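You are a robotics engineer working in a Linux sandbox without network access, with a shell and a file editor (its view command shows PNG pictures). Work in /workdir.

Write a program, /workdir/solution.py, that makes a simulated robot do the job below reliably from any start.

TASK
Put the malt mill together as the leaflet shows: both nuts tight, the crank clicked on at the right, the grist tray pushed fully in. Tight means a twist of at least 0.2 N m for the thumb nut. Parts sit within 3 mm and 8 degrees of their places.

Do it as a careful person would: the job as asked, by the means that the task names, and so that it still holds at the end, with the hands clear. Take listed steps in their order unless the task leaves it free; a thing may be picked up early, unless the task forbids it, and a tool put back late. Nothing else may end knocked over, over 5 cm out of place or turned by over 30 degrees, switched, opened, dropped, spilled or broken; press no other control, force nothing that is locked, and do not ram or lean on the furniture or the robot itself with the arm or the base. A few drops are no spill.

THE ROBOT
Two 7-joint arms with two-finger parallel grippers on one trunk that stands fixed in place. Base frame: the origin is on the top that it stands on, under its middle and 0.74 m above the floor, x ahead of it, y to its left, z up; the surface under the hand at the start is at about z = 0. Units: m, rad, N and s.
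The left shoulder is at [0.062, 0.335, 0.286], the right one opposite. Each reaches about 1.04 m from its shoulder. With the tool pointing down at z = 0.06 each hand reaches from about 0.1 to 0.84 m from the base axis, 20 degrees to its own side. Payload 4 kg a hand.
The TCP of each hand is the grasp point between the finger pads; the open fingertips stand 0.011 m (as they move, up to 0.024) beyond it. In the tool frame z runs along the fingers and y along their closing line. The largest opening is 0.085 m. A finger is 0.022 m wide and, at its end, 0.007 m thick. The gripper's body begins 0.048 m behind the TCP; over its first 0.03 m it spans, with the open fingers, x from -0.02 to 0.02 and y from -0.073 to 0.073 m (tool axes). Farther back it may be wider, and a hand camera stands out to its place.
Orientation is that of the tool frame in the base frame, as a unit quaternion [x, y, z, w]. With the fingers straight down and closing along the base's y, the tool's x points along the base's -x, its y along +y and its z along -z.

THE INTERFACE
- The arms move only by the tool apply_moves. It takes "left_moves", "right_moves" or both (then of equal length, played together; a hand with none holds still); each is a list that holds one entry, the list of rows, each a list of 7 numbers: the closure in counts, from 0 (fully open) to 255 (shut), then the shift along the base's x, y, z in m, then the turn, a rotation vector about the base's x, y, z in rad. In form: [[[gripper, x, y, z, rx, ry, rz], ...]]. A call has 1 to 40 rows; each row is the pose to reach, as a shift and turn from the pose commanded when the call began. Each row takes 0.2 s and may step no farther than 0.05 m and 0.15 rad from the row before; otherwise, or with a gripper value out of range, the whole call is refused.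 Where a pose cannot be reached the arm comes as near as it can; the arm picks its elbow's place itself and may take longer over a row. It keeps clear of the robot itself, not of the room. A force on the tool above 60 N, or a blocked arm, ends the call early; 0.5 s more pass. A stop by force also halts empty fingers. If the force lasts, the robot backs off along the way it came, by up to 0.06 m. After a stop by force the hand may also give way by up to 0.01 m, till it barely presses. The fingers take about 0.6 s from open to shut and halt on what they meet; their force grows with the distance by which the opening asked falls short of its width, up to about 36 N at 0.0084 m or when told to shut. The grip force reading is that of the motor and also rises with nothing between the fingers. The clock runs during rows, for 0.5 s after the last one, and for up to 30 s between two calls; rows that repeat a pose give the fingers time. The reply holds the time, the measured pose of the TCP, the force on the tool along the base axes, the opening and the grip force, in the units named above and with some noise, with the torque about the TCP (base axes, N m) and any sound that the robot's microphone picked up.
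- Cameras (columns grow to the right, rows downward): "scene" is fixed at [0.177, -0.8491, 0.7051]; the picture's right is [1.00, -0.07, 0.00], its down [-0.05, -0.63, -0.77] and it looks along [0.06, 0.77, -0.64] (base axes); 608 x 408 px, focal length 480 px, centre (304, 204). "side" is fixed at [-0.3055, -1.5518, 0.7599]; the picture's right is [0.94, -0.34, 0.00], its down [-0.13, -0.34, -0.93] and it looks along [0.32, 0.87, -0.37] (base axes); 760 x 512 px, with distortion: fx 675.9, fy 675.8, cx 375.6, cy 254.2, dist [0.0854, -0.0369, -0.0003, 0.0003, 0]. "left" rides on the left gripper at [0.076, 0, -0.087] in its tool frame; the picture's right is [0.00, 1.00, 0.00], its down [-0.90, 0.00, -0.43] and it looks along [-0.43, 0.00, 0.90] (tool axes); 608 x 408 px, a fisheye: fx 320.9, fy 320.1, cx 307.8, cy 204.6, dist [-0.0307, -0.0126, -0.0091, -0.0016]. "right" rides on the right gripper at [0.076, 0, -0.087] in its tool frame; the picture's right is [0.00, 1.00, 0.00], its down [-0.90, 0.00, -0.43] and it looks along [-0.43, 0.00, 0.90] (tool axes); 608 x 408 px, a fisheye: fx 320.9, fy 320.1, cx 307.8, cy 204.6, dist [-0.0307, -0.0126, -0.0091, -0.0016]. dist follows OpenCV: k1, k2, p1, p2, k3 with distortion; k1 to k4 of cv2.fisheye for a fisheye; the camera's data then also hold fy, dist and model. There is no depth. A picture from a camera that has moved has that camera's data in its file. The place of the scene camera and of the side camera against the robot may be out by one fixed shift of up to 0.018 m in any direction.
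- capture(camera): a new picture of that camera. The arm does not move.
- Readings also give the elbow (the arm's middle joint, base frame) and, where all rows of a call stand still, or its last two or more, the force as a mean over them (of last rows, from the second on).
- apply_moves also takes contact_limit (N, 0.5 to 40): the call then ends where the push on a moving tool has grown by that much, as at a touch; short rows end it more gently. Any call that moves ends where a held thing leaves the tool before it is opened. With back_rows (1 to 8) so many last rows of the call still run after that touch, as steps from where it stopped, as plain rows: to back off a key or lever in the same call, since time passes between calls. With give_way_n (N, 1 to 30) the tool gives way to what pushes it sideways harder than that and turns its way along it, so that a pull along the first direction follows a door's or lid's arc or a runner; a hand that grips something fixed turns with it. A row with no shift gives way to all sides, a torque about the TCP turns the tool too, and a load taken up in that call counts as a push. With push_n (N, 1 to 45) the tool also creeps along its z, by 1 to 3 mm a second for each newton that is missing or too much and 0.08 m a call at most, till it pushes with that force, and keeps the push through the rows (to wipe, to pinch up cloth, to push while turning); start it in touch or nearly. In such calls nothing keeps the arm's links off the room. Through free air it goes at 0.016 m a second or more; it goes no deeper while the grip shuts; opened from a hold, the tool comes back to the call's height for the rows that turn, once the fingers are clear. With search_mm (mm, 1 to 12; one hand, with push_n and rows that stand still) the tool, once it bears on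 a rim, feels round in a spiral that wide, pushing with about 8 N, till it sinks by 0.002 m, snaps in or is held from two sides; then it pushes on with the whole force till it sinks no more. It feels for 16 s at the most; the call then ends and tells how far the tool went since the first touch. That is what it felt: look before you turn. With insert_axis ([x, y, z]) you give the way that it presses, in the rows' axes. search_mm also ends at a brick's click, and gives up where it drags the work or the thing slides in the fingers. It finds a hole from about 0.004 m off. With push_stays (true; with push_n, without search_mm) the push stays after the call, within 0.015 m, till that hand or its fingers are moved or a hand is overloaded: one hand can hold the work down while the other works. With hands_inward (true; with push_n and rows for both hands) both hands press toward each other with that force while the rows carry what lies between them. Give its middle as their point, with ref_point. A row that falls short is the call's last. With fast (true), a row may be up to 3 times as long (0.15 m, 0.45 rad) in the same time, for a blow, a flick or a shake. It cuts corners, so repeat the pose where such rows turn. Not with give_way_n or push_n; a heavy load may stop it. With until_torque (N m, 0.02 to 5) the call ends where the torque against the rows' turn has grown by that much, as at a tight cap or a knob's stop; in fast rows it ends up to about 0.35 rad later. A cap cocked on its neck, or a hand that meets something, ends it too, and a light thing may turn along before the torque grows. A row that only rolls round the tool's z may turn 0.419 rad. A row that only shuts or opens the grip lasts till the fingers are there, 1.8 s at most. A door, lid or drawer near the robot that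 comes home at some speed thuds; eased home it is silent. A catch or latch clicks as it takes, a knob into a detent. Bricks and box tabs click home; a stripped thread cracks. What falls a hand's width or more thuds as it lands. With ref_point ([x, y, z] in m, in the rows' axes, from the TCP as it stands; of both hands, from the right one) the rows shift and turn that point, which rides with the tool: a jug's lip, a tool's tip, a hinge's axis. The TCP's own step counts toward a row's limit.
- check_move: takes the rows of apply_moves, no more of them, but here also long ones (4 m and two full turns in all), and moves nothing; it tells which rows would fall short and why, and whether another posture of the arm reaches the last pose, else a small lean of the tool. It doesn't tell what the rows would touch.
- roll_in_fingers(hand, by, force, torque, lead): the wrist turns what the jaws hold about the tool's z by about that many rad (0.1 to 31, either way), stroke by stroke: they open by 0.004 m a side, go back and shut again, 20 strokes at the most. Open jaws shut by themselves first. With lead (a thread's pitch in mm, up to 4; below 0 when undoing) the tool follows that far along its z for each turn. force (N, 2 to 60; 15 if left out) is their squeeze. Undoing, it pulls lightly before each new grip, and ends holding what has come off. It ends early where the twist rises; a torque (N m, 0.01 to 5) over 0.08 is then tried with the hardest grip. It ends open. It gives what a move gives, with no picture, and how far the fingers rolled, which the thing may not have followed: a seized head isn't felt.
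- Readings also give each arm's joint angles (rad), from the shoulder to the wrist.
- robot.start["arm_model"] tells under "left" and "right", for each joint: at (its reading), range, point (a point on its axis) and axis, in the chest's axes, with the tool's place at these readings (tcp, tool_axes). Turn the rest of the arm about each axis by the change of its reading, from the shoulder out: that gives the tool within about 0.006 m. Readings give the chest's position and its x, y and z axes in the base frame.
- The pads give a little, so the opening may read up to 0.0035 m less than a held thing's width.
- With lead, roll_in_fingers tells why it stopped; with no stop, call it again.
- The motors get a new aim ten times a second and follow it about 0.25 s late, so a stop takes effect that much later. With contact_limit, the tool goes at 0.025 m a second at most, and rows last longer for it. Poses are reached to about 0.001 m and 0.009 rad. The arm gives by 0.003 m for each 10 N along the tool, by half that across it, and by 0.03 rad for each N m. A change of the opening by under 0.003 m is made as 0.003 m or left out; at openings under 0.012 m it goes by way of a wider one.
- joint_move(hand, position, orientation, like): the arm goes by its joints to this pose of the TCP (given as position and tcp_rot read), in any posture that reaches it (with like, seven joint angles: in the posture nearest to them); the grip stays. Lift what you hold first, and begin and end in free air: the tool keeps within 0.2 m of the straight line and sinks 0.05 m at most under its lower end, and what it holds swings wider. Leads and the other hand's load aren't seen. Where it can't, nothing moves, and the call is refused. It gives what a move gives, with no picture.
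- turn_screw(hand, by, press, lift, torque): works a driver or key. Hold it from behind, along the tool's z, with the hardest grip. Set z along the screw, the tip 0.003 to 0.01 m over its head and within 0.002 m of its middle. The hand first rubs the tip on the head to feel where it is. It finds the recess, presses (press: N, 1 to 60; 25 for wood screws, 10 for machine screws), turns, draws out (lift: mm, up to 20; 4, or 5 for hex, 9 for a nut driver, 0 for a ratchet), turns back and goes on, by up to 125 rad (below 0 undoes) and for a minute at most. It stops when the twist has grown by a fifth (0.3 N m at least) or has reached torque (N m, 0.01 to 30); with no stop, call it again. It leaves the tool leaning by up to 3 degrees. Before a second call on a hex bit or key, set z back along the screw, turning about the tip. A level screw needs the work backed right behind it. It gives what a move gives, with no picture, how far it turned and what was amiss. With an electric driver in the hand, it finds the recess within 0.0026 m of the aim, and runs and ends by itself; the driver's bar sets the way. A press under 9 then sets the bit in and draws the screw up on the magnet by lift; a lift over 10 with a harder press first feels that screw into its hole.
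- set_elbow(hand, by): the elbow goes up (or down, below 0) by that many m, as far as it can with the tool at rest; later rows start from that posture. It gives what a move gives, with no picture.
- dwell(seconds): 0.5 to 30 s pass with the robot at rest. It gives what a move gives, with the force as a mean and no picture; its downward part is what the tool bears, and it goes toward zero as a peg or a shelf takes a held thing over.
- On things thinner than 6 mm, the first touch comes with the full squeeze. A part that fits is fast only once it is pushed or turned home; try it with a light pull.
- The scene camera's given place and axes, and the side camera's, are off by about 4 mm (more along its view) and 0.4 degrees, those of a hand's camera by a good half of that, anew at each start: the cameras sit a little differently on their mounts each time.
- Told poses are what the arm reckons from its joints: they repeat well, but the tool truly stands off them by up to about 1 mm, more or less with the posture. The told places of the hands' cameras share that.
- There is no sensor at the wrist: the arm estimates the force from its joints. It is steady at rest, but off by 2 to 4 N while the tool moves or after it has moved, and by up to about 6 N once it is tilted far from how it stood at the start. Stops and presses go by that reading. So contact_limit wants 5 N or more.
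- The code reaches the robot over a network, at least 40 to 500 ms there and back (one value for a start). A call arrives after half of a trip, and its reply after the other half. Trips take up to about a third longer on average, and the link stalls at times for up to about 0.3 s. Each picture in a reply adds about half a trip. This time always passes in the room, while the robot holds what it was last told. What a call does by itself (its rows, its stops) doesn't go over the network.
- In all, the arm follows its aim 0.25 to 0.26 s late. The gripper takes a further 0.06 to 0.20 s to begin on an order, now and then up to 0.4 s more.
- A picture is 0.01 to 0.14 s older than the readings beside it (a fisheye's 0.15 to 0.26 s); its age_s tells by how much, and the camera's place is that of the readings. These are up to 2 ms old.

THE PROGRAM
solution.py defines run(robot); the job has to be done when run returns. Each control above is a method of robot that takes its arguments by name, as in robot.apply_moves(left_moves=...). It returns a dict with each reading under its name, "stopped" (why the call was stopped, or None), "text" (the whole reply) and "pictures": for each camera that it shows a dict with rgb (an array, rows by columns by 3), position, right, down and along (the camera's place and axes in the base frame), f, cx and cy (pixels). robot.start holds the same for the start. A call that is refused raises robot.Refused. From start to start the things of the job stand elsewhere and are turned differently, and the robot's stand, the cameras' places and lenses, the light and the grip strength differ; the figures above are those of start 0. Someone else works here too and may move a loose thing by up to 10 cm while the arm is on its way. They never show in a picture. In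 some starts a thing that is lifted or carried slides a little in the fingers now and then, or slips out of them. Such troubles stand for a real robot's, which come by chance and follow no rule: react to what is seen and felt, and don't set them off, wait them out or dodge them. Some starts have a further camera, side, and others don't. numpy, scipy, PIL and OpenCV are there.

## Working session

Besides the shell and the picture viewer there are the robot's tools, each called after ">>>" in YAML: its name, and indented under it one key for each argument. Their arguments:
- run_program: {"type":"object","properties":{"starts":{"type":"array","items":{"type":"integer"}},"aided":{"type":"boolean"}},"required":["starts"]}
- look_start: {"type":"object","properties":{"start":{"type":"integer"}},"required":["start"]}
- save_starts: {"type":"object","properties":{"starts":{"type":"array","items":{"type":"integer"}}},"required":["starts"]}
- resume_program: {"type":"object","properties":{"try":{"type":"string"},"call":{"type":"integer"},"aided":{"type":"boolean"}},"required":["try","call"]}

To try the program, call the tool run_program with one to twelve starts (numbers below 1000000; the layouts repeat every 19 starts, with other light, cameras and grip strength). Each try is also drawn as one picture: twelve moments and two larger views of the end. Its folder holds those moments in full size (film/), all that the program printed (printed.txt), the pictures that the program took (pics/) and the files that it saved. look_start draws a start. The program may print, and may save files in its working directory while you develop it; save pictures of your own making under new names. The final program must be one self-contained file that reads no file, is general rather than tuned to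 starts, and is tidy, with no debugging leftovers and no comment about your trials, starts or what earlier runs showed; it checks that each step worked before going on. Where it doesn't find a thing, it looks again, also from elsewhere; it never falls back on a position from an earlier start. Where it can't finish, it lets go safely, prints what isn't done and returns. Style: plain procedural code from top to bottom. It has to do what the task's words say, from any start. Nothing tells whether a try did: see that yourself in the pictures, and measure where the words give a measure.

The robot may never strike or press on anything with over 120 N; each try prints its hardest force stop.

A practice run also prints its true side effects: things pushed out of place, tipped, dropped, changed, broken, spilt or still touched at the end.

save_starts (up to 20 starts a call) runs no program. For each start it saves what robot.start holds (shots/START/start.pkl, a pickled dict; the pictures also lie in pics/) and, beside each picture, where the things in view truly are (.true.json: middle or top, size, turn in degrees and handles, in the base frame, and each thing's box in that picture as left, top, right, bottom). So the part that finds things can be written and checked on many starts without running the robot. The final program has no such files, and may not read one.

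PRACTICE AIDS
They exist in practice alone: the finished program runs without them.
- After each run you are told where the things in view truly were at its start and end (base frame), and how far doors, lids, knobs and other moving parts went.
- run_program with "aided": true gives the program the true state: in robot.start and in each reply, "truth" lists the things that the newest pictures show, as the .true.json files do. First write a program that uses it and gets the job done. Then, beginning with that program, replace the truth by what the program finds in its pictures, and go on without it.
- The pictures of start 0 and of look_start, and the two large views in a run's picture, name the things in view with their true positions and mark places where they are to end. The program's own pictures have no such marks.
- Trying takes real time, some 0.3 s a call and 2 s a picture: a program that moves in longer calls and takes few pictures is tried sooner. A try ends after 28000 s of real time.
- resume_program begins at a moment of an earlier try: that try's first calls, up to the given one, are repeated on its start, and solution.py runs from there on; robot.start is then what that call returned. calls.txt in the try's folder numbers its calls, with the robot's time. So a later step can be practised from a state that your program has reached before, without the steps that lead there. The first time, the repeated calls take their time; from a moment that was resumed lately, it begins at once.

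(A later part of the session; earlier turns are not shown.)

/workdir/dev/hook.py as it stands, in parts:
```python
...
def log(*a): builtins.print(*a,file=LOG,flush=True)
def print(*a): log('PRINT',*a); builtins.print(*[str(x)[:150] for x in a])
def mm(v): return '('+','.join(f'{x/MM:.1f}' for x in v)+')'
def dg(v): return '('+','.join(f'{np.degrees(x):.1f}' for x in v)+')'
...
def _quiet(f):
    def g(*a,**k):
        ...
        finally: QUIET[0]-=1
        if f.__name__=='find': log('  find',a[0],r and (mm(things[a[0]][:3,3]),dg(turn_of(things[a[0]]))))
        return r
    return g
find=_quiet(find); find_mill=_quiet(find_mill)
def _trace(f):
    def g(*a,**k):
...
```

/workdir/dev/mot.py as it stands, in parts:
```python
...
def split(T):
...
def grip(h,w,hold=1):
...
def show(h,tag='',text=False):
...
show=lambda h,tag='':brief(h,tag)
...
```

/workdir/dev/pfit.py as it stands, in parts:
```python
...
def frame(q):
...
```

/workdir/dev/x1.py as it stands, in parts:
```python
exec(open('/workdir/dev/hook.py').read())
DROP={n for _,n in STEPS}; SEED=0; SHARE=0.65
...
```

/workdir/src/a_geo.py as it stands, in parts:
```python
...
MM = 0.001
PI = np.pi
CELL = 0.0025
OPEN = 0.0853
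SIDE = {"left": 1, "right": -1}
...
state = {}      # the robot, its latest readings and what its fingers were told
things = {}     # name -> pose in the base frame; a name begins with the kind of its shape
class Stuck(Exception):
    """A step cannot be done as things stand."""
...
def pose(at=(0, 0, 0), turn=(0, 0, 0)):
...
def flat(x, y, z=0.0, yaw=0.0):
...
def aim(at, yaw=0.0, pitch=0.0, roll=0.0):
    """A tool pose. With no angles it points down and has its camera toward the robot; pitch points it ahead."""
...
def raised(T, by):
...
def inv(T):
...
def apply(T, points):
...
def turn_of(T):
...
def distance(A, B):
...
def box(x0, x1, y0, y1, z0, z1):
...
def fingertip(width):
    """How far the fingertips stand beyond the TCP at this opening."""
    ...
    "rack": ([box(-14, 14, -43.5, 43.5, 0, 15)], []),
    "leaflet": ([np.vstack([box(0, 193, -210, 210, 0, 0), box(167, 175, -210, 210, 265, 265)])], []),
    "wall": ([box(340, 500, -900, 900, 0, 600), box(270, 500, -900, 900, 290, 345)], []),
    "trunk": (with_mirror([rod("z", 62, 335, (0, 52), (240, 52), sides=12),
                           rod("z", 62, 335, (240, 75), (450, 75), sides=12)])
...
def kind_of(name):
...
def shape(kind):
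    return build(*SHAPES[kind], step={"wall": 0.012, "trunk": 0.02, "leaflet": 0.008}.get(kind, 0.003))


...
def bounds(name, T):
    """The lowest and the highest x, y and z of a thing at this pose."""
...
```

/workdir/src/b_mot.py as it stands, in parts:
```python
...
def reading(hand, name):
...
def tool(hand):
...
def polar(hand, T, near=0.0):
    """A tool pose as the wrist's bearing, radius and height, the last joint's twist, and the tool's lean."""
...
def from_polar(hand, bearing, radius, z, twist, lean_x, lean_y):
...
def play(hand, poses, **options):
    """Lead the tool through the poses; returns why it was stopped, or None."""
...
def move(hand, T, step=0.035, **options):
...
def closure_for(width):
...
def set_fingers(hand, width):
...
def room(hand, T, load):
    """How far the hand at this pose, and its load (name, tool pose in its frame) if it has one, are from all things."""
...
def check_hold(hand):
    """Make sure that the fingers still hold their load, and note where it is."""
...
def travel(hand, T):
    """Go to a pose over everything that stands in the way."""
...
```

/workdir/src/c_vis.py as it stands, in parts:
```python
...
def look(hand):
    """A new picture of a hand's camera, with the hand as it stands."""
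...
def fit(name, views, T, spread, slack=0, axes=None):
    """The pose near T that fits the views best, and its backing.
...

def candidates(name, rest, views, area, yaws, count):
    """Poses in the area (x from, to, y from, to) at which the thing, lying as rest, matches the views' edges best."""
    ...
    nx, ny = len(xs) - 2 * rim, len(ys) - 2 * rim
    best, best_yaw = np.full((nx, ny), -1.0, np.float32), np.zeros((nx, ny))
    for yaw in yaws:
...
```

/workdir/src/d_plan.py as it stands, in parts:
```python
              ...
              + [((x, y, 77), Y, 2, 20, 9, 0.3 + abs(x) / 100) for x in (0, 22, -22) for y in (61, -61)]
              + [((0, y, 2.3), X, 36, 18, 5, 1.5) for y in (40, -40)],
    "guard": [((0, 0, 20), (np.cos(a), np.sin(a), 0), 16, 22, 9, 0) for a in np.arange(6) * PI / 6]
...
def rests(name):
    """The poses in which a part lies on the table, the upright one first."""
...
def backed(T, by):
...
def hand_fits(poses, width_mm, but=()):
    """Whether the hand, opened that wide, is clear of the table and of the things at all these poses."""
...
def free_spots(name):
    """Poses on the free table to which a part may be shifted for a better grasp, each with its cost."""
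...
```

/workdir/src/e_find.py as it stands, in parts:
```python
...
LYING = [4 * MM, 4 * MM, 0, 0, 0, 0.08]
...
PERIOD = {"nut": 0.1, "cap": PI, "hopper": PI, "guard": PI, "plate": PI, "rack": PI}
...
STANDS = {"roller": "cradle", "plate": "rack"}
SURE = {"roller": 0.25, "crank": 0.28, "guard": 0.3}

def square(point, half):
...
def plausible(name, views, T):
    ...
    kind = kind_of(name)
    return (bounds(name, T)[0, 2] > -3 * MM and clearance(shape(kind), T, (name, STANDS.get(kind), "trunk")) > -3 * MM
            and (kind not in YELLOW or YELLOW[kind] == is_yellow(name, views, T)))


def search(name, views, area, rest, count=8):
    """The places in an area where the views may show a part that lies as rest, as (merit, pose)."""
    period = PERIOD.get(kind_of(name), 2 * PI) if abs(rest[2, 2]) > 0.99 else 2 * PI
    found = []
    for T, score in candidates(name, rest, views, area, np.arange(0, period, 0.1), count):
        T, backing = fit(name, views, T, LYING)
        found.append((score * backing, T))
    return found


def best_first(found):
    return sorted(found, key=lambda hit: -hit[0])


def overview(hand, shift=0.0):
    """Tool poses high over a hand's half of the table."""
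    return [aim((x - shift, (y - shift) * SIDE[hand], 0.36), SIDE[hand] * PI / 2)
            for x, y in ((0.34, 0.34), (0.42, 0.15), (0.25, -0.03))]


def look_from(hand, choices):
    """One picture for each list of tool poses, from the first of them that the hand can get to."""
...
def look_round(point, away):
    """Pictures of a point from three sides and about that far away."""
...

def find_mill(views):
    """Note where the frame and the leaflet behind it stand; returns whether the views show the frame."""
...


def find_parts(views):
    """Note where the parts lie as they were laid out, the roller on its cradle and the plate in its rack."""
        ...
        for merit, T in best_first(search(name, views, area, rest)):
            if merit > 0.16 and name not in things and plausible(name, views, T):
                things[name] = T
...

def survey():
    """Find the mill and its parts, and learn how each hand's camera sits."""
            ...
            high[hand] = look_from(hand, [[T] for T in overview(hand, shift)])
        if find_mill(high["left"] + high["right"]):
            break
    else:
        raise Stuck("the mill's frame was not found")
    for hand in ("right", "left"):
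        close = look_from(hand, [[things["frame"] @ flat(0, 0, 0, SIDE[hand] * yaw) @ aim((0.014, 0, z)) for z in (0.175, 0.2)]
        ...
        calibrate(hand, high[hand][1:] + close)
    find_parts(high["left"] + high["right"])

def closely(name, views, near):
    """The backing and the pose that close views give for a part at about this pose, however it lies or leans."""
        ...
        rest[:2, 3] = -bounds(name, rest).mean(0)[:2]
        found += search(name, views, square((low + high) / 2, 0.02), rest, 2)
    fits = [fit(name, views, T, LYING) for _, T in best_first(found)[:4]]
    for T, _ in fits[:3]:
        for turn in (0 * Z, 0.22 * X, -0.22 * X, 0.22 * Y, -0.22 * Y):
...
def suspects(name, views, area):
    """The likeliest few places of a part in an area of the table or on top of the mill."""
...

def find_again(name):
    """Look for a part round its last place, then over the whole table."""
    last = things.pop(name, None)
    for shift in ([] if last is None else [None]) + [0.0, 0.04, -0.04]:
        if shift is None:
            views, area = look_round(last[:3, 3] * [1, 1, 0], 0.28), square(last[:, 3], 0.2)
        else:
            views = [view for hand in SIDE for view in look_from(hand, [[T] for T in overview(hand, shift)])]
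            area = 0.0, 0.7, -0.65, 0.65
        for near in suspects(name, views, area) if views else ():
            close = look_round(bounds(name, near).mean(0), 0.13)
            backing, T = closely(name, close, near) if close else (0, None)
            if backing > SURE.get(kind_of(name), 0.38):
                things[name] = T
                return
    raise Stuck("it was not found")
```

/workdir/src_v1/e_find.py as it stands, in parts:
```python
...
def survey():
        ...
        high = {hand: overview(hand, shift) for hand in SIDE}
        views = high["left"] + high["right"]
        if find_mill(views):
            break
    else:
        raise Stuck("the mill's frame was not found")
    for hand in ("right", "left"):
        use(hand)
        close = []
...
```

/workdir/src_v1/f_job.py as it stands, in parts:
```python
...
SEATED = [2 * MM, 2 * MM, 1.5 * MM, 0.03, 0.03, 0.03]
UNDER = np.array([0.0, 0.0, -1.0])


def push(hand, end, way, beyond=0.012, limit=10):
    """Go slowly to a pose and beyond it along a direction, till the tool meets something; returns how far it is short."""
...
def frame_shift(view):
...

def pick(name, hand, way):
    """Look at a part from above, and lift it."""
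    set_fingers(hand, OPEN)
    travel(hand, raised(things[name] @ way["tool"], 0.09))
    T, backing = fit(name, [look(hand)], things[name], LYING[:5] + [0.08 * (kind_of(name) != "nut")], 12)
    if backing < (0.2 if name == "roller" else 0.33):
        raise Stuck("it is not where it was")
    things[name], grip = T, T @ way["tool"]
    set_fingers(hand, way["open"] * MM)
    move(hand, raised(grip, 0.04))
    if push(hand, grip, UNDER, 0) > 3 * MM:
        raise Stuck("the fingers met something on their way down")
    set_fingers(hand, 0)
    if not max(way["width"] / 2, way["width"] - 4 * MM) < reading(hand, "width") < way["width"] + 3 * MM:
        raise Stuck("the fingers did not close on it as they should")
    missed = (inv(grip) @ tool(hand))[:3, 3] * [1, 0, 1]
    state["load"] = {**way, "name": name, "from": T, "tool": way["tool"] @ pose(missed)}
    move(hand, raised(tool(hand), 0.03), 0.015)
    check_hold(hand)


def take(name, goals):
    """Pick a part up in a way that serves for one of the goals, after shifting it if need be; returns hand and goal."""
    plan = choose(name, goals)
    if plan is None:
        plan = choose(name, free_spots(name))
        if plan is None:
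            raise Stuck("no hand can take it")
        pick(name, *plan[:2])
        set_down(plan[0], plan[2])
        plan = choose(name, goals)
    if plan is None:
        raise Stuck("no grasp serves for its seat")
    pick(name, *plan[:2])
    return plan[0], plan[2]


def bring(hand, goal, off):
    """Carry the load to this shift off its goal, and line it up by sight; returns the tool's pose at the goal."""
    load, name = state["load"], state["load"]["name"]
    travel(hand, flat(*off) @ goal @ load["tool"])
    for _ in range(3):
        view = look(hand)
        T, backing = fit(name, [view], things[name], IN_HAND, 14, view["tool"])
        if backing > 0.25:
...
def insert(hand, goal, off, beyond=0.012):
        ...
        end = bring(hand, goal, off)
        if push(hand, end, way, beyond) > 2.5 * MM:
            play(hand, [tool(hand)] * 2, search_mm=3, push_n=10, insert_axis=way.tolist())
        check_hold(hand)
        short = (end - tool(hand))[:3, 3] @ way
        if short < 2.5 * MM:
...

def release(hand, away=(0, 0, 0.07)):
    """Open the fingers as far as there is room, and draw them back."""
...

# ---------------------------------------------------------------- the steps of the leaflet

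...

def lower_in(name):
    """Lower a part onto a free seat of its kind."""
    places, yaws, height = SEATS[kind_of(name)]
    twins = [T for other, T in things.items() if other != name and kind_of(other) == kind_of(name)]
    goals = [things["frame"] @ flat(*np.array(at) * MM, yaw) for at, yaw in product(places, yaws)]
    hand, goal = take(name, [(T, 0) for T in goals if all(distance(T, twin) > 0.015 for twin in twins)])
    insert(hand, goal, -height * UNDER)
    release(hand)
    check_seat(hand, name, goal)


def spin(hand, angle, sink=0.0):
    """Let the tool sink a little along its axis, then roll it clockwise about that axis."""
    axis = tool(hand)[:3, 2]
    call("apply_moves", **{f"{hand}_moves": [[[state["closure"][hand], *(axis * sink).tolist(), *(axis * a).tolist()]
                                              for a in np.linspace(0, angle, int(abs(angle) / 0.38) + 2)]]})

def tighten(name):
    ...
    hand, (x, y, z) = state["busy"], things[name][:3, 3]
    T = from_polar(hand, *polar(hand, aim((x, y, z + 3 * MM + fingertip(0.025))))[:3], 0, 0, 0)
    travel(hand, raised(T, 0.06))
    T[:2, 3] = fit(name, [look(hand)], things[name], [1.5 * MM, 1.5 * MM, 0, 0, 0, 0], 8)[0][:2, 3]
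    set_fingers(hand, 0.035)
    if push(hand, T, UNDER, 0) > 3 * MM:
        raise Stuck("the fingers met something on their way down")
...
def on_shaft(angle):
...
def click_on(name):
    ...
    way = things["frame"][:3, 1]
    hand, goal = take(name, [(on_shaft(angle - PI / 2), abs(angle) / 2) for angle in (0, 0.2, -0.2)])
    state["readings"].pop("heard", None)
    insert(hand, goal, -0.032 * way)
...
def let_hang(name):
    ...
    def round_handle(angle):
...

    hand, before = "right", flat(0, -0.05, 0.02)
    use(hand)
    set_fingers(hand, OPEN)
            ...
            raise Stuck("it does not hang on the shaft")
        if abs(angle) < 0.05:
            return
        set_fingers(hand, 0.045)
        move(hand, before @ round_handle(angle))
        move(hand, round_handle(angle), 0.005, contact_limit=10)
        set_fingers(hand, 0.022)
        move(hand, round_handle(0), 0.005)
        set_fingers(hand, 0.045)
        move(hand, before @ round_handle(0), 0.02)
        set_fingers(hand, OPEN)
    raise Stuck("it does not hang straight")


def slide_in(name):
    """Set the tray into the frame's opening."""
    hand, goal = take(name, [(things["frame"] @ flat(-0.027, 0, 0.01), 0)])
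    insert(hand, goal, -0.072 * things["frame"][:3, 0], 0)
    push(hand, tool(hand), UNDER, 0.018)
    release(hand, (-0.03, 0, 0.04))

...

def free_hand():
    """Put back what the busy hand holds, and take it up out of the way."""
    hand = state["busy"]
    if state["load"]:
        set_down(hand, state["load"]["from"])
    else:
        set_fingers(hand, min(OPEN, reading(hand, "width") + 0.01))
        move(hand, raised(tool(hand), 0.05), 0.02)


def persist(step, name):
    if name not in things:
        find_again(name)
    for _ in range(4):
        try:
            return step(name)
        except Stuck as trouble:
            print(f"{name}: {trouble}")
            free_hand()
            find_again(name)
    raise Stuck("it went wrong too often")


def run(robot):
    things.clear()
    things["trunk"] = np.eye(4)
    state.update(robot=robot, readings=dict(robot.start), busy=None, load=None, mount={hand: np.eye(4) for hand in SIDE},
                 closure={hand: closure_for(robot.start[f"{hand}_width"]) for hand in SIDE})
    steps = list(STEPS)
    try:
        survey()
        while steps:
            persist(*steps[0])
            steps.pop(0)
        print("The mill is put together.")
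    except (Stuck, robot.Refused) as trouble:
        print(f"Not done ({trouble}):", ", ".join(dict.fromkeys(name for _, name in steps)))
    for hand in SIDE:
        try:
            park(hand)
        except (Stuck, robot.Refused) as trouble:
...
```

```bash
cd /workdir; python3 - <<'E'
p='src/a_geo.py'; s=open(p).read()
s=s.replace("box(167, 175, -210, 210, 265, 265)","box(162, 168, -210, 210, 257, 257)")
s=s.replace('''    "wall": ([box(340, 500, -900, 900, 0, 600), box(270, 500, -900, 900, 290, 345)], []),''',
'''    "wall": ([box(340, 500, -900, 900, 0, 600), box(270, 500, -900, 900, 290, 345)], []),
    "pipework": ([box(-160, 115, -800, -448, 0, 30), box(90, 340, -1000, -560, 0, 260)], []),''')
s=s.replace('step={"wall": 0.012, "trunk": 0.02, "leaflet": 0.008}','step={"wall": 0.012, "pipework": 0.02, "trunk": 0.02, "leaflet": 0.008}')
open(p,'w').write(s)
p='src/e_find.py'; s=open(p).read()
old=s[s.index('def find_mill('):s.index('def find_parts(')]
new='''def find_frame(views):
    """Note where the frame stands, and with it the fixed things around; returns whether the views show it."""
    fits = [fit("frame", views, T, LYING)
            for T, _ in candidates("frame", np.eye(4), views, (0.2, 0.5, -0.25, 0.25), (-0.1, 0, 0.1), 3)]
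    T, backing = max(fits, key=lambda found: found[1])
    if backing > 0.3:
        things.update(frame=T, wall=T, pipework=T)
    return backing > 0.3


def find_leaflet(views):
    """Note where the leaflet stands behind the frame."""
    def best(poses, slack):
        return max((fit("leaflet", views, T, [0.02, 0.02, 0, 0, 0, 0.05], slack) for T in poses), key=lambda found: found[1])[0]

    x, y = things["frame"][:2, 3]
    area = x + 0.07, x + 0.18, y - 0.15, y + 0.15
    T = best([T for T, _ in candidates("leaflet", np.eye(4), views, area, np.linspace(-0.2, 0.2, 21), 12)], 14)
    things["leaflet"] = best([T @ flat(dx, 0) for dx in np.arange(-0.016, 0.041, 0.008)], 0)


'''
s=s.replace(old,new)
s=s.replace('''        if find_mill(high["left"] + high["right"]):
            break
    else:
        raise Stuck("the mill's frame was not found")
''','''        views = high["left"] + high["right"]
        if find_frame(views):
            break
    else:
        raise Stuck("the mill's frame was not found")
    find_leaflet(views)
''')
s=s.replace('''    find_parts(high["left"] + high["right"])''','''    find_leaflet(views)
    find_parts(views)''')
s=s.replace("if merit > 0.16 and name not in things","if merit > (0.07 if name == \"plate\" else 0.16) and name not in things")
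s=s.replace('(name, STANDS.get(kind), "trunk")) > -3 * MM','(name, STANDS.get(kind), "trunk", "leaflet")) > -3 * MM')
s=s.replace('''def search(name, views, area, rest, count=8):
    """The places in an area where the views may show a part that lies as rest, as (merit, pose)."""
    period = PERIOD.get(kind_of(name), 2 * PI) if abs(rest[2, 2]) > 0.99 else 2 * PI
    found = []
    for T, score in candidates(name, rest, views, area, np.arange(0, period, 0.1), count):
''','''def search(name, views, area, rest, count=8, sectors=1):
    """The places in an area where the views may show a part that lies as rest, as (merit, pose).

    Each sector of its turns gives that count of them."""
    yaws = np.arange(0, PERIOD.get(kind_of(name), 2 * PI) if abs(rest[2, 2]) > 0.99 else 2 * PI, 0.1)
    found = []
    for T, score in candidates(name, rest, views, area, yaws, count, min(sectors, len(yaws))):
''')
s=s.replace("found += search(name, views, square((low + high) / 2, 0.02), rest, 2)","found += search(name, views, square((low + high) / 2, 0.025), rest, 1, 8)")
s=s.replace("    fits = [fit(name, views, T, LYING) for _, T in best_first(found)[:4]]\n","    fits = sorted((fit(name, views, T, LYING) for _, T in best_first(found)[:8]), key=lambda hit: -hit[1])\n")
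old=s[s.index('def find_again('):]
new='''def find_again(name):
    """Look for a part round its last place, then over the whole table, and make sure of it from close by."""
    last, sure, best = things.pop(name, None), SURE.get(kind_of(name), 0.55), (0, None)
    for shift in ([] if last is None else [None]) + [0.0, 0.04, -0.04]:
        if shift is None:
            views, area = look_round(last[:3, 3] * [1, 1, 0], 0.28), square(last[:, 3], 0.2)
        else:
            views = [view for hand in SIDE for view in look_from(hand, [[T] for T in overview(hand, shift)])]
            area = 0.0, 0.7, -0.65, 0.65
        for near in suspects(name, views, area) if views else ():
            close = best[0] < sure and look_round(bounds(name, near).mean(0), 0.13)
            if close:
                best = max(best, closely(name, close, near), key=lambda hit: hit[0])
        if best[0] > sure * (1 if shift is None else 0.7):
            things[name] = best[1]
            return
    raise Stuck("it was not found")
'''
s=s.replace(old,new)
s=s.replace('SURE = {"roller": 0.25, "crank": 0.28, "guard": 0.3}','SURE = {"roller": 0.28, "crank": 0.38, "guard": 0.36, "hopper": 0.42, "tray": 0.45, "nut": 0.48}')
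open(p,'w').write(s)

p='src/c_vis.py'; s=open(p).read()
old=s[s.index('    best, best_yaw = np.full('):]
new='''    found = []
    for sector in np.array_split(yaws, sectors):
        best, best_yaw = np.full((nx, ny), -1.0, np.float32), np.zeros((nx, ny))
        for yaw in sector:
            cells = (apply(flat(0, 0, 0, yaw), points)[:, :2] / CELL).round().astype(int) + rim
            score = 0
            for (i, j), level, angle in zip(cells, levels, 2 * (direction + yaw)):
                score += maps[level][i:i + nx, j:j + ny] @ np.float32([np.cos(angle), np.sin(angle)])
            best_yaw[score > best] = yaw
            best = np.maximum(best, score)
        for _ in range(count):
            i, j = np.unravel_index(best.argmax(), best.shape)
            found.append((flat(xs[i + rim], ys[j + rim], 0, best_yaw[i, j]) @ rest, best[i, j] / len(points)))
            best[max(0, i - 5):i + 6, max(0, j - 5):j + 6] = -1
    return found
'''
s=s.replace(old,new).replace("def candidates(name, rest, views, area, yaws, count):","def candidates(name, rest, views, area, yaws, count, sectors=1):")
open(p,'w').write(s)

p='src/d_plan.py'; s=open(p).read()
s=s.replace('''              + [((0, y, 2.3), X, 36, 18, 5, 1.5) for y in (40, -40)],''','''              + [((x, y, 2.3), Z, 4.6, 12, 6, 1.2) for x in (10, -10) for y in (42, -42)],''')
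open(p,'w').write(s)

p='src/f_job.py'; s=open(p).read()
old=s[s.index('def pick('):s.index('def bring(')]
new='''def pick(name, hand, way):
    """Look at a part from where the hand comes in, and lift it."""
    set_fingers(hand, OPEN)
    travel(hand, backed(things[name] @ way["tool"], 0.09))
    round_on_top = kind_of(name) == "nut" and abs(things[name][2, 2]) > 0.9
    T, backing = fit(name, [look(hand)], things[name], LYING[:5] + [0 if round_on_top else 0.08], 12)
    if backing < 0.6 * SURE.get(kind_of(name), 0.55):
        raise Stuck("it is not where it was")
    things[name], grip = T, T @ way["tool"]
    set_fingers(hand, way["open"] * MM)
    move(hand, backed(grip, 0.04))
    if push(hand, grip, grip[:3, 2], 0) > 3 * MM:
        raise Stuck("the fingers met something on their way down")
    set_fingers(hand, 0)
    if not max(way["width"] / 2, way["width"] - 4 * MM) < reading(hand, "width") < way["width"] + 3 * MM:
        raise Stuck("the fingers did not close on it as they should")
    missed = (inv(grip) @ tool(hand))[:3, 3] * [1, 0, 1]
    state["load"] = {**way, "name": name, "from": T, "tool": way["tool"] @ pose(missed)}
    move(hand, raised(tool(hand), 0.03), 0.015)
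    check_hold(hand)


def take(name, goals, off):
    """Pick a part up in a way that serves for one of the goals, after shifting or turning it over if need be.

    Returns the hand and the goal."""
    for _ in range(4):
        plan = choose(name, goals, off)
        if plan:
            pick(name, *plan[:2])
            return plan[0], plan[2]
        plan = choose(name, free_spots(name), 0.03 * Z)
        if plan is None:
            raise Stuck("no hand can take it")
        pick(name, *plan[:2])
        set_down(plan[0], plan[2])
    raise Stuck("no grasp serves for its seat")


'''
s=s.replace(old,new)
s=s.replace("UNDER = np.array([0.0, 0.0, -1.0])\n","")
s=s.replace('''        if push(hand, end, way, beyond) > 2.5 * MM:
            play(hand, [tool(hand)] * 2, search_mm=3, push_n=10, insert_axis=way.tolist())
        check_hold(hand)
''','''        short = push(hand, end, way, beyond)
        check_hold(hand)
        if short > 2.5 * MM:
            play(hand, [tool(hand)] * 2, search_mm=3, push_n=10, insert_axis=way.tolist())
            check_hold(hand)
''')
old=s[s.index('def release('):s.index('# ---------------------------------------------------------------- the steps')]
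new='''def release(hand, away=None):
    """Open the fingers as far as there is room, and draw them back by this shift or else along their own axis."""
    load, T = state["load"], tool(hand)
    things[load["name"]], state["load"] = T @ inv(load["tool"]), None
    poses, least = [backed(T, by) for by in (0, 0.02, 0.06)], round(load["width"] / MM) + 4
    set_fingers(hand, MM * next((mm for mm in range(load["open"], least, -2) if hand_fits(poses, mm, [load["name"]])), least))
    move(hand, backed(T, 0.07) if away is None else flat(*away) @ T, 0.02)


def set_down(hand, spot):
    name = state["load"]["name"]
    push(hand, bring(hand, spot, 0.03 * Z), -Z)
    release(hand)
    things[name] = spot


def sits(name, T, goal):
    return np.abs(bounds(name, T) - bounds(name, goal)).max() < 3 * MM


def check_seat(hand, name, goal):
    """Look at a part that was let go, and make sure that it sits on its seat."""
    set_fingers(hand, OPEN)
    view = look(hand)
    things[name], backing = fit(name, [view], goal, SEATED, 8)
    if backing < 0.25 or not sits(name, things[name], frame_shift(view) @ goal):
        raise Stuck("it does not sit on its seat")
    things[name] = goal


'''
s=s.replace(old,new)
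old=s[s.index('def lower_in('):s.index('def spin(')]
new='''def lower_in(name):
    """Lower a part onto a free seat of its kind."""
    places, yaws, height = SEATS[kind_of(name)]
    twins = [T for other, T in things.items() if other != name and kind_of(other) == kind_of(name)]
    goals = [things["frame"] @ flat(*np.array(at) * MM, yaw) for at, yaw in product(places, yaws)]
    goals = [T for T in goals if all(distance(T, twin) > 0.015 for twin in twins)]
    if kind_of(name) == "cap":
        goals += [T @ pose((0, 0, 11.9 * MM), PI * X) for T in goals if abs(things[name][2, 2]) < 0.5]
    if not any(sits(name, things[name], goal) for goal in goals):
        hand, goal = take(name, [(T, 0) for T in goals], height * Z)
        insert(hand, goal, height * Z)
        release(hand)
        check_seat(hand, name, goal)


'''
s=s.replace(old,new)
s=s.replace("if push(hand, T, UNDER, 0) > 3 * MM:","if push(hand, T, -Z, 0) > 3 * MM:")
s=s.replace('''    T = from_polar(hand, *polar(hand, aim((x, y, z + 3 * MM + fingertip(0.025))))[:3], 0, 0, 0)
    travel(hand, raised(T, 0.06))
''','''    T = from_polar(hand, *polar(hand, aim((x, y, z + 3 * MM + fingertip(0.025))))[:3], 0, 0, 0)
    set_fingers(hand, OPEN)
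    travel(hand, raised(T, 0.06))
''')
s=s.replace('''    hand, goal = take(name, [(on_shaft(angle - PI / 2), abs(angle) / 2) for angle in (0, 0.2, -0.2)])
''','''    hand, goal = take(name, [(on_shaft(level + angle), abs(angle) / 2)
                             for level, angle in product((PI / 2, -PI / 2), (0, 0.2, -0.2))], -0.032 * way)
''')
s=s.replace('''    hand, before = "right", flat(0, -0.05, 0.02)
''','''    hand, before, lead = "right", flat(0, -0.05, 0.02), 0.0
''')
s=s.replace('''    for _ in range(3):
        view = look(hand)
        T, backing = max((fit(name, [view], on_shaft(angle)''','''    for count in range(4):
        view = look(hand)
        T, backing = max((fit(name, [view], on_shaft(angle)''')
s=s.replace('''        if abs(angle) < 0.05:
            return
        set_fingers(hand, 0.045)
''','''        if abs(angle) < 0.04 or count == 3:
            return
        lead = np.clip(lead - angle * (1 if count else 0.5), -0.2, 0.2)
        set_fingers(hand, 0.045)
''')
s=s.replace("        move(hand, round_handle(0), 0.005)\n","        move(hand, round_handle(lead), 0.005)\n")
s=s.replace('''    raise Stuck("it does not hang straight")\n''','')
s=s.replace('''    hand, goal = take(name, [(things["frame"] @ flat(-0.027, 0, 0.01), 0)])
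    insert(hand, goal, -0.072 * things["frame"][:3, 0], 0)
    push(hand, tool(hand), UNDER, 0.018)
''','''    off = -0.072 * things["frame"][:3, 0]
    hand, goal = take(name, [(things["frame"] @ flat(-0.027, 0, 0.01), 0)], off)
    insert(hand, goal, off, 0)
    push(hand, tool(hand), -Z, 0.018)
''')
old=s[s.index('def free_hand('):]
new='''def free_hand():
    """Put back what the busy hand holds, or else open it and draw it back."""
    hand = state["busy"]
    if state["load"]:
        set_down(hand, state["load"]["from"])
    else:
        set_fingers(hand, min(OPEN, reading(hand, "width") + 0.01))
        if room(hand, tool(hand), None) < 0.02:
            move(hand, backed(tool(hand), 0.05), 0.02)


def persist(step, name):
    """Do a step; where it goes wrong, free the hand, look for the part if it is still loose, and begin again."""
    for attempt in range(8):
        try:
            if attempt:
                free_hand()
            if name not in things or (attempt and step in (lower_in, click_on, slide_in)):
                find_again(name)
            return step(name)
        except Stuck as trouble:
            print(f"{name}: {trouble}")
            if name not in things:
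                break
    raise Stuck(f"the {name} could not be put on")


def clear_hands():
    """Let go of everything, and take both hands out to the sides."""
    for action, *arguments in ((free_hand,), (park, "left"), (park, "right")):
        try:
            action(*arguments)
        except (Stuck, state["robot"].Refused) as trouble:
            print(trouble)


def run(robot):
    things.clear()
    things["trunk"] = np.eye(4)
    state.update(robot=robot, readings=dict(robot.start), busy=None, load=None, mount={hand: np.eye(4) for hand in SIDE},
                 closure={hand: closure_for(robot.start[f"{hand}_width"]) for hand in SIDE})
    steps = list(STEPS)
    try:
        survey()
        while steps:
            persist(*steps[0])
            steps.pop(0)
        print("The mill is put together.")
    except (Stuck, robot.Refused) as trouble:
        print(f"Not done ({trouble}):", ", ".join(dict.fromkeys(name for _, name in steps)))
    clear_hands()
'''
s=s.replace(old,new)
open(p,'w').write(s)

p='dev/hook.py'; s=open(p).read()
s=s.replace('''        if f.__name__=='find': log('  find',a[0],r and (mm(things[a[0]][:3,3]),dg(turn_of(things[a[0]]))))
''','''        if f.__name__=='find_parts': log('  parts',{n:mm(T[:2,3]) for n,T in things.items()})
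        if f.__name__=='suspects': log('    suspects',[v['id'] for v in a[1]],[mm(bounds(a[0],T).mean(0)) for T in r])
        if f.__name__=='closely': log('    closely',[v['id'] for v in a[1]],round(r[0],2),r[1] is not None and (mm(bounds(a[0],r[1]).mean(0)),tilt(r[1]))); [v['fits'].append((a[0],a[2],r[1],r[0])) for v in a[1] if r[1] is not None]
''').replace("find=_quiet(find); find_mill=_quiet(find_mill)","def tilt(T): return round(np.degrees(np.arccos(np.clip(T[2,2],-1,1))))\nfor _n in ('find_parts','find_frame','find_leaflet','suspects','closely'): globals()[_n]=_quiet(globals()[_n])")
s=s.replace('''def _trace(f):''','''_choose=choose; _feasible=feasible; NF=[0]
def feasible(*a): NF[0]+=1; return _feasible(*a)
def choose(name,goals,off):
    t0=time.process_time(); n=NF[0]; r=_choose(name,goals,off)
    log(f'  choose {name} of {len(goals)} cpu {time.process_time()-t0:.1f} checks {NF[0]-n}',r and (r[0],'lean',180-tilt(things[name]@r[1]['tool']),180-tilt(r[2]@r[1]['tool']),'to',mm(r[2][:3,3]),tilt(r[2])))
    return r
def _trace(f):''')
open(p,'w').write(s)
E
cat > dev/t16.py <<'E'
# offline planning for each rest of each part at a few places (all rows taken as reachable)
exec(open('/workdir/dev/show.py').read().split("if __name__")[0])
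V,S=pickle.load(open('/workdir/runs/020_start40/views.pkl','rb'))
feasible=lambda *a:True; use=lambda h:None
def tilt(T): return round(np.degrees(np.arccos(np.clip(T[2,2],-1,1))))
class Done(Exception): pass
def pick(name,hand,way): print(f"{hand[0]} w{way['width']/MM:.0f} c{way['cost']:.1f} lean{180-tilt(things[name]@way['tool'])}",end=' ')
def set_down(hand,spot): things[NAME]=spot; print(f'-> down {tilt(spot)} |',end=' ')
def insert(hand,goal,off,b=0): print('-> seat',end=' '); raise Done
rd={}
for h in SIDE:
    T=from_polar(h,0.95*SIDE[h],0.33,0.40,0.5,0,0); rd.update({f'{h}_position':T[:3,3],f'{h}_tcp_rot':Rotation.from_matrix(T[:3,:3]).as_quat(),f'{h}_width':OPEN,f'{h}_joint angles':[0,0,0,0,0,0,0.5]})
for t,(step,NAME,th,st) in S.items():
    if step not in('lower_in','click_on') or NAME.endswith('2') or (len(sys.argv)>1 and NAME not in sys.argv[1:]): continue
    for rest in rests(NAME):
        for yaw in (0.4,2.2,4.0):
            things.clear(); things.update(th); things['pipework']=things['frame']; state.update(st); state['readings']=rd
            for k in list(things):
                if k!=NAME and k not in('frame','wall','trunk') and np.hypot(*(things[k][:2,3]-(0.22,0.1)))<0.14: things.pop(k)
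            things[NAME]=flat(0.22,0.1,0,yaw)@rest; t0=time.time(); print(NAME,tilt(rest),yaw,':',end=' ')
            try: globals()[step](NAME)
            except Done: pass
            except Stuck as e: print('STUCK',e,end=' ')
            print(f'{time.time()-t0:.0f}s',flush=True)
E
export OMP_NUM_THREADS=1 OPENBLAS_NUM_THREADS=1; (timeout 550 python3 dev/t16.py roller plate "cap 1" crank > /tmp/o1.txt 2>&1 &  timeout 550 python3 dev/t16.py "nut 1" hopper guard > /tmp/o2.txt 2>&1; wait); cat /tmp/o1.txt /tmp/o2.txt
```

```text
roller 0 0.4 : r w34 c0.0 lean0 -> seat 1s
roller 0 2.2 : r w34 c0.0 lean0 -> seat 2s
roller 0 4.0 : r w34 c0.0 lean0 -> seat 2s
plate 0 0.4 : r w40 c0.0 lean0 -> seat 2s
plate 0 2.2 : r w40 c0.0 lean0 -> seat 3s
plate 0 4.0 : r w40 c0.0 lean0 -> seat 3s
plate 90 0.4 : l w40 c0.2 lean56 -> seat 2s
plate 90 2.2 : r w40 c0.1 lean0 -> down 90 | r w40 c0.1 lean0 -> down 90 | r w40 c0.2 lean34 -> down 0 | r w40 c0.0 lean0 -> seat 9s
plate 90 4.0 : l w40 c0.2 lean34 -> down 0 | r w40 c0.0 lean0 -> seat 5s
plate 90 0.4 : r w5 c0.8 lean56 -> seat 1s
plate 90 2.2 : l w5 c0.8 lean56 -> seat 1s
plate 90 4.0 : r w5 c0.8 lean0 -> down 90 | l w5 c1.2 lean45 -> seat 4s
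cap 1 0 0.4 : r w62 c0.0 lean0 -> seat 2s
cap 1 0 2.2 : r w62 c0.0 lean0 -> seat 2s
cap 1 0 4.0 : r w62 c0.0 lean0 -> seat 2s
cap 1 90 0.4 : r w62 c0.4 lean45 -> seat 2s
cap 1 90 2.2 : l w62 c0.4 lean45 -> seat 2s
cap 1 90 4.0 : r w62 c0.0 lean0 -> down 90 | l w62 c0.4 lean45 -> seat 4s
crank 0 0.4 : r w21 c0.2 lean11 -> seat 3s
crank 0 2.2 : r w21 c0.0 lean11 -> seat 3s
crank 0 4.0 : r w21 c0.0 lean11 -> seat 3s
crank 180 0.4 : r w21 c0.0 lean0 -> seat 4s
crank 180 2.2 : r w21 c0.0 lean0 -> seat 5s
crank 180 4.0 : l w21 c0.0 lean0 -> seat 2s
nut 1 0 0.4 : r w25 c0.0 lean0 -> seat 3s
nut 1 0 2.2 : r w25 c0.0 lean0 -> seat 3s
nut 1 0 4.0 : r w25 c0.0 lean0 -> seat 3s
nut 1 90 0.4 : l w25 c0.0 lean45 -> seat 1s
nut 1 90 2.2 : r w25 c0.0 lean0 -> down 90 | r w25 c0.0 lean34 -> seat 3s
nut 1 90 4.0 : l w25 c0.0 lean45 -> seat 2s
nut 1 180 0.4 : r w25 c0.1 lean0 -> down 180 | r w25 c0.1 lean0 -> down 180 | r w25 c0.1 lean45 -> down 90 | r w25 c0.0 lean45 -> seat 11s
nut 1 180 2.2 : r w25 c0.1 lean45 -> down 90 | r w25 c0.0 lean45 -> seat 4s
nut 1 180 4.0 : l w25 c0.1 lean45 -> down 90 | l w25 c0.0 lean45 -> seat 4s
hopper 0 0.4 : r w2 c0.0 lean0 -> seat 4s
hopper 0 2.2 : r w2 c0.0 lean0 -> seat 4s
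hopper 0 4.0 : r w2 c0.0 lean0 -> seat 4s
hopper 66 0.4 : l w2 c0.3 lean33 -> seat 2s
hopper 66 2.2 : r w2 c0.5 lean10 -> seat 3s
hopper 66 4.0 : l w2 c0.3 lean33 -> seat 2s
hopper 78 0.4 : r w2 c0.0 lean33 -> seat 2s
hopper 78 2.2 : l w2 c0.0 lean44 -> seat 2s
hopper 78 4.0 : r w2 c0.0 lean22 -> seat 2s
guard 0 0.4 : r w16 c0.0 lean0 -> seat 3s
guard 0 2.2 : r w16 c0.0 lean0 -> seat 3s
guard 0 4.0 : r w16 c0.0 lean0 -> seat 4s
guard 144 0.4 : l w3 c1.5 lean54 -> down 144 | l w3 c1.5 lean54 -> down 144 | l w3 c1.5 lean54 -> down 144 | l w3 c1.5 lean54 -> down 144 | STUCK no grasp serves for its seat 6s
guard 144 2.2 : r w3 c1.5 lean55 -> down 144 | r w3 c1.5 lean57 -> down 144 | l w3 c1.5 lean54 -> down 144 | l w3 c1.5 lean54 -> down 144 | STUCK no grasp serves for its seat 10s
guard 144 4.0 : l w3 c1.5 lean54 -> down 144 | l w3 c1.5 lean54 -> down 144 | l w3 c1.5 lean54 -> down 144 | l w3 c1.5 lean54 -> down 144 | STUCK no grasp serves for its seat 7s
```

```bash
cd /workdir; ls; ls src dev runs | head -100; wc -l src/*.py; cat solution.py
```

```text
dev
pics
runs
shots
solution.py
src
src_v1
start0
dev:
__pycache__
base.py
cal10.pkl
cal19.pkl
cal20.pkl
cal21.pkl
cal22.pkl
cal23.pkl
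cal24.pkl
cal25.pkl
cal26.pkl
cal27.pkl
crop.py
crops.py
drop.py
f1.py
f2.py
g1.py
hook.py
k2.py
kin.py
lay.py
load.py
mont.py
mot.py
par_all.pkl
par_frame.pkl
pfit.py
show.py
stage.pkl
t1.py
t10.py
t11.py
t12.py
t13.py
t14.py
t15.py
t16.py
t2.py
t3.py
t4.py
t5.py
t6.py
t7.py
t8.py
t9.py
tri.py
vis.py
x1.py

runs:
002_start0
003_start10
004_start10
005_start10
006_start10
007_start10
008_start10
009_start10
010_start10
011_start10
012_start10
013_start10
014_start19
014_start20
014_start21
014_start22
014_start23
014_start24
014_start25
014_start26
014_start27
015_start1
015_start10
015_start4
016_start1
016_start10
016_start4
017_start4
018_start4
019_start38
019_start40
019_start41
019_start42
019_start43
019_start44
019_start45
019_start46
019_start47
019_start49
019_start50
019_start51
020_start38
020_start40
021_start39
021_start48
021_start52
021_start53
021_start54
  223 src/a_geo.py
  227 src/b_mot.py
  213 src/c_vis.py
  119 src/d_plan.py
  191 src/e_find.py
  313 src/f_job.py
 1286 total
exec(open('/workdir/dev/x1.py').read())
```

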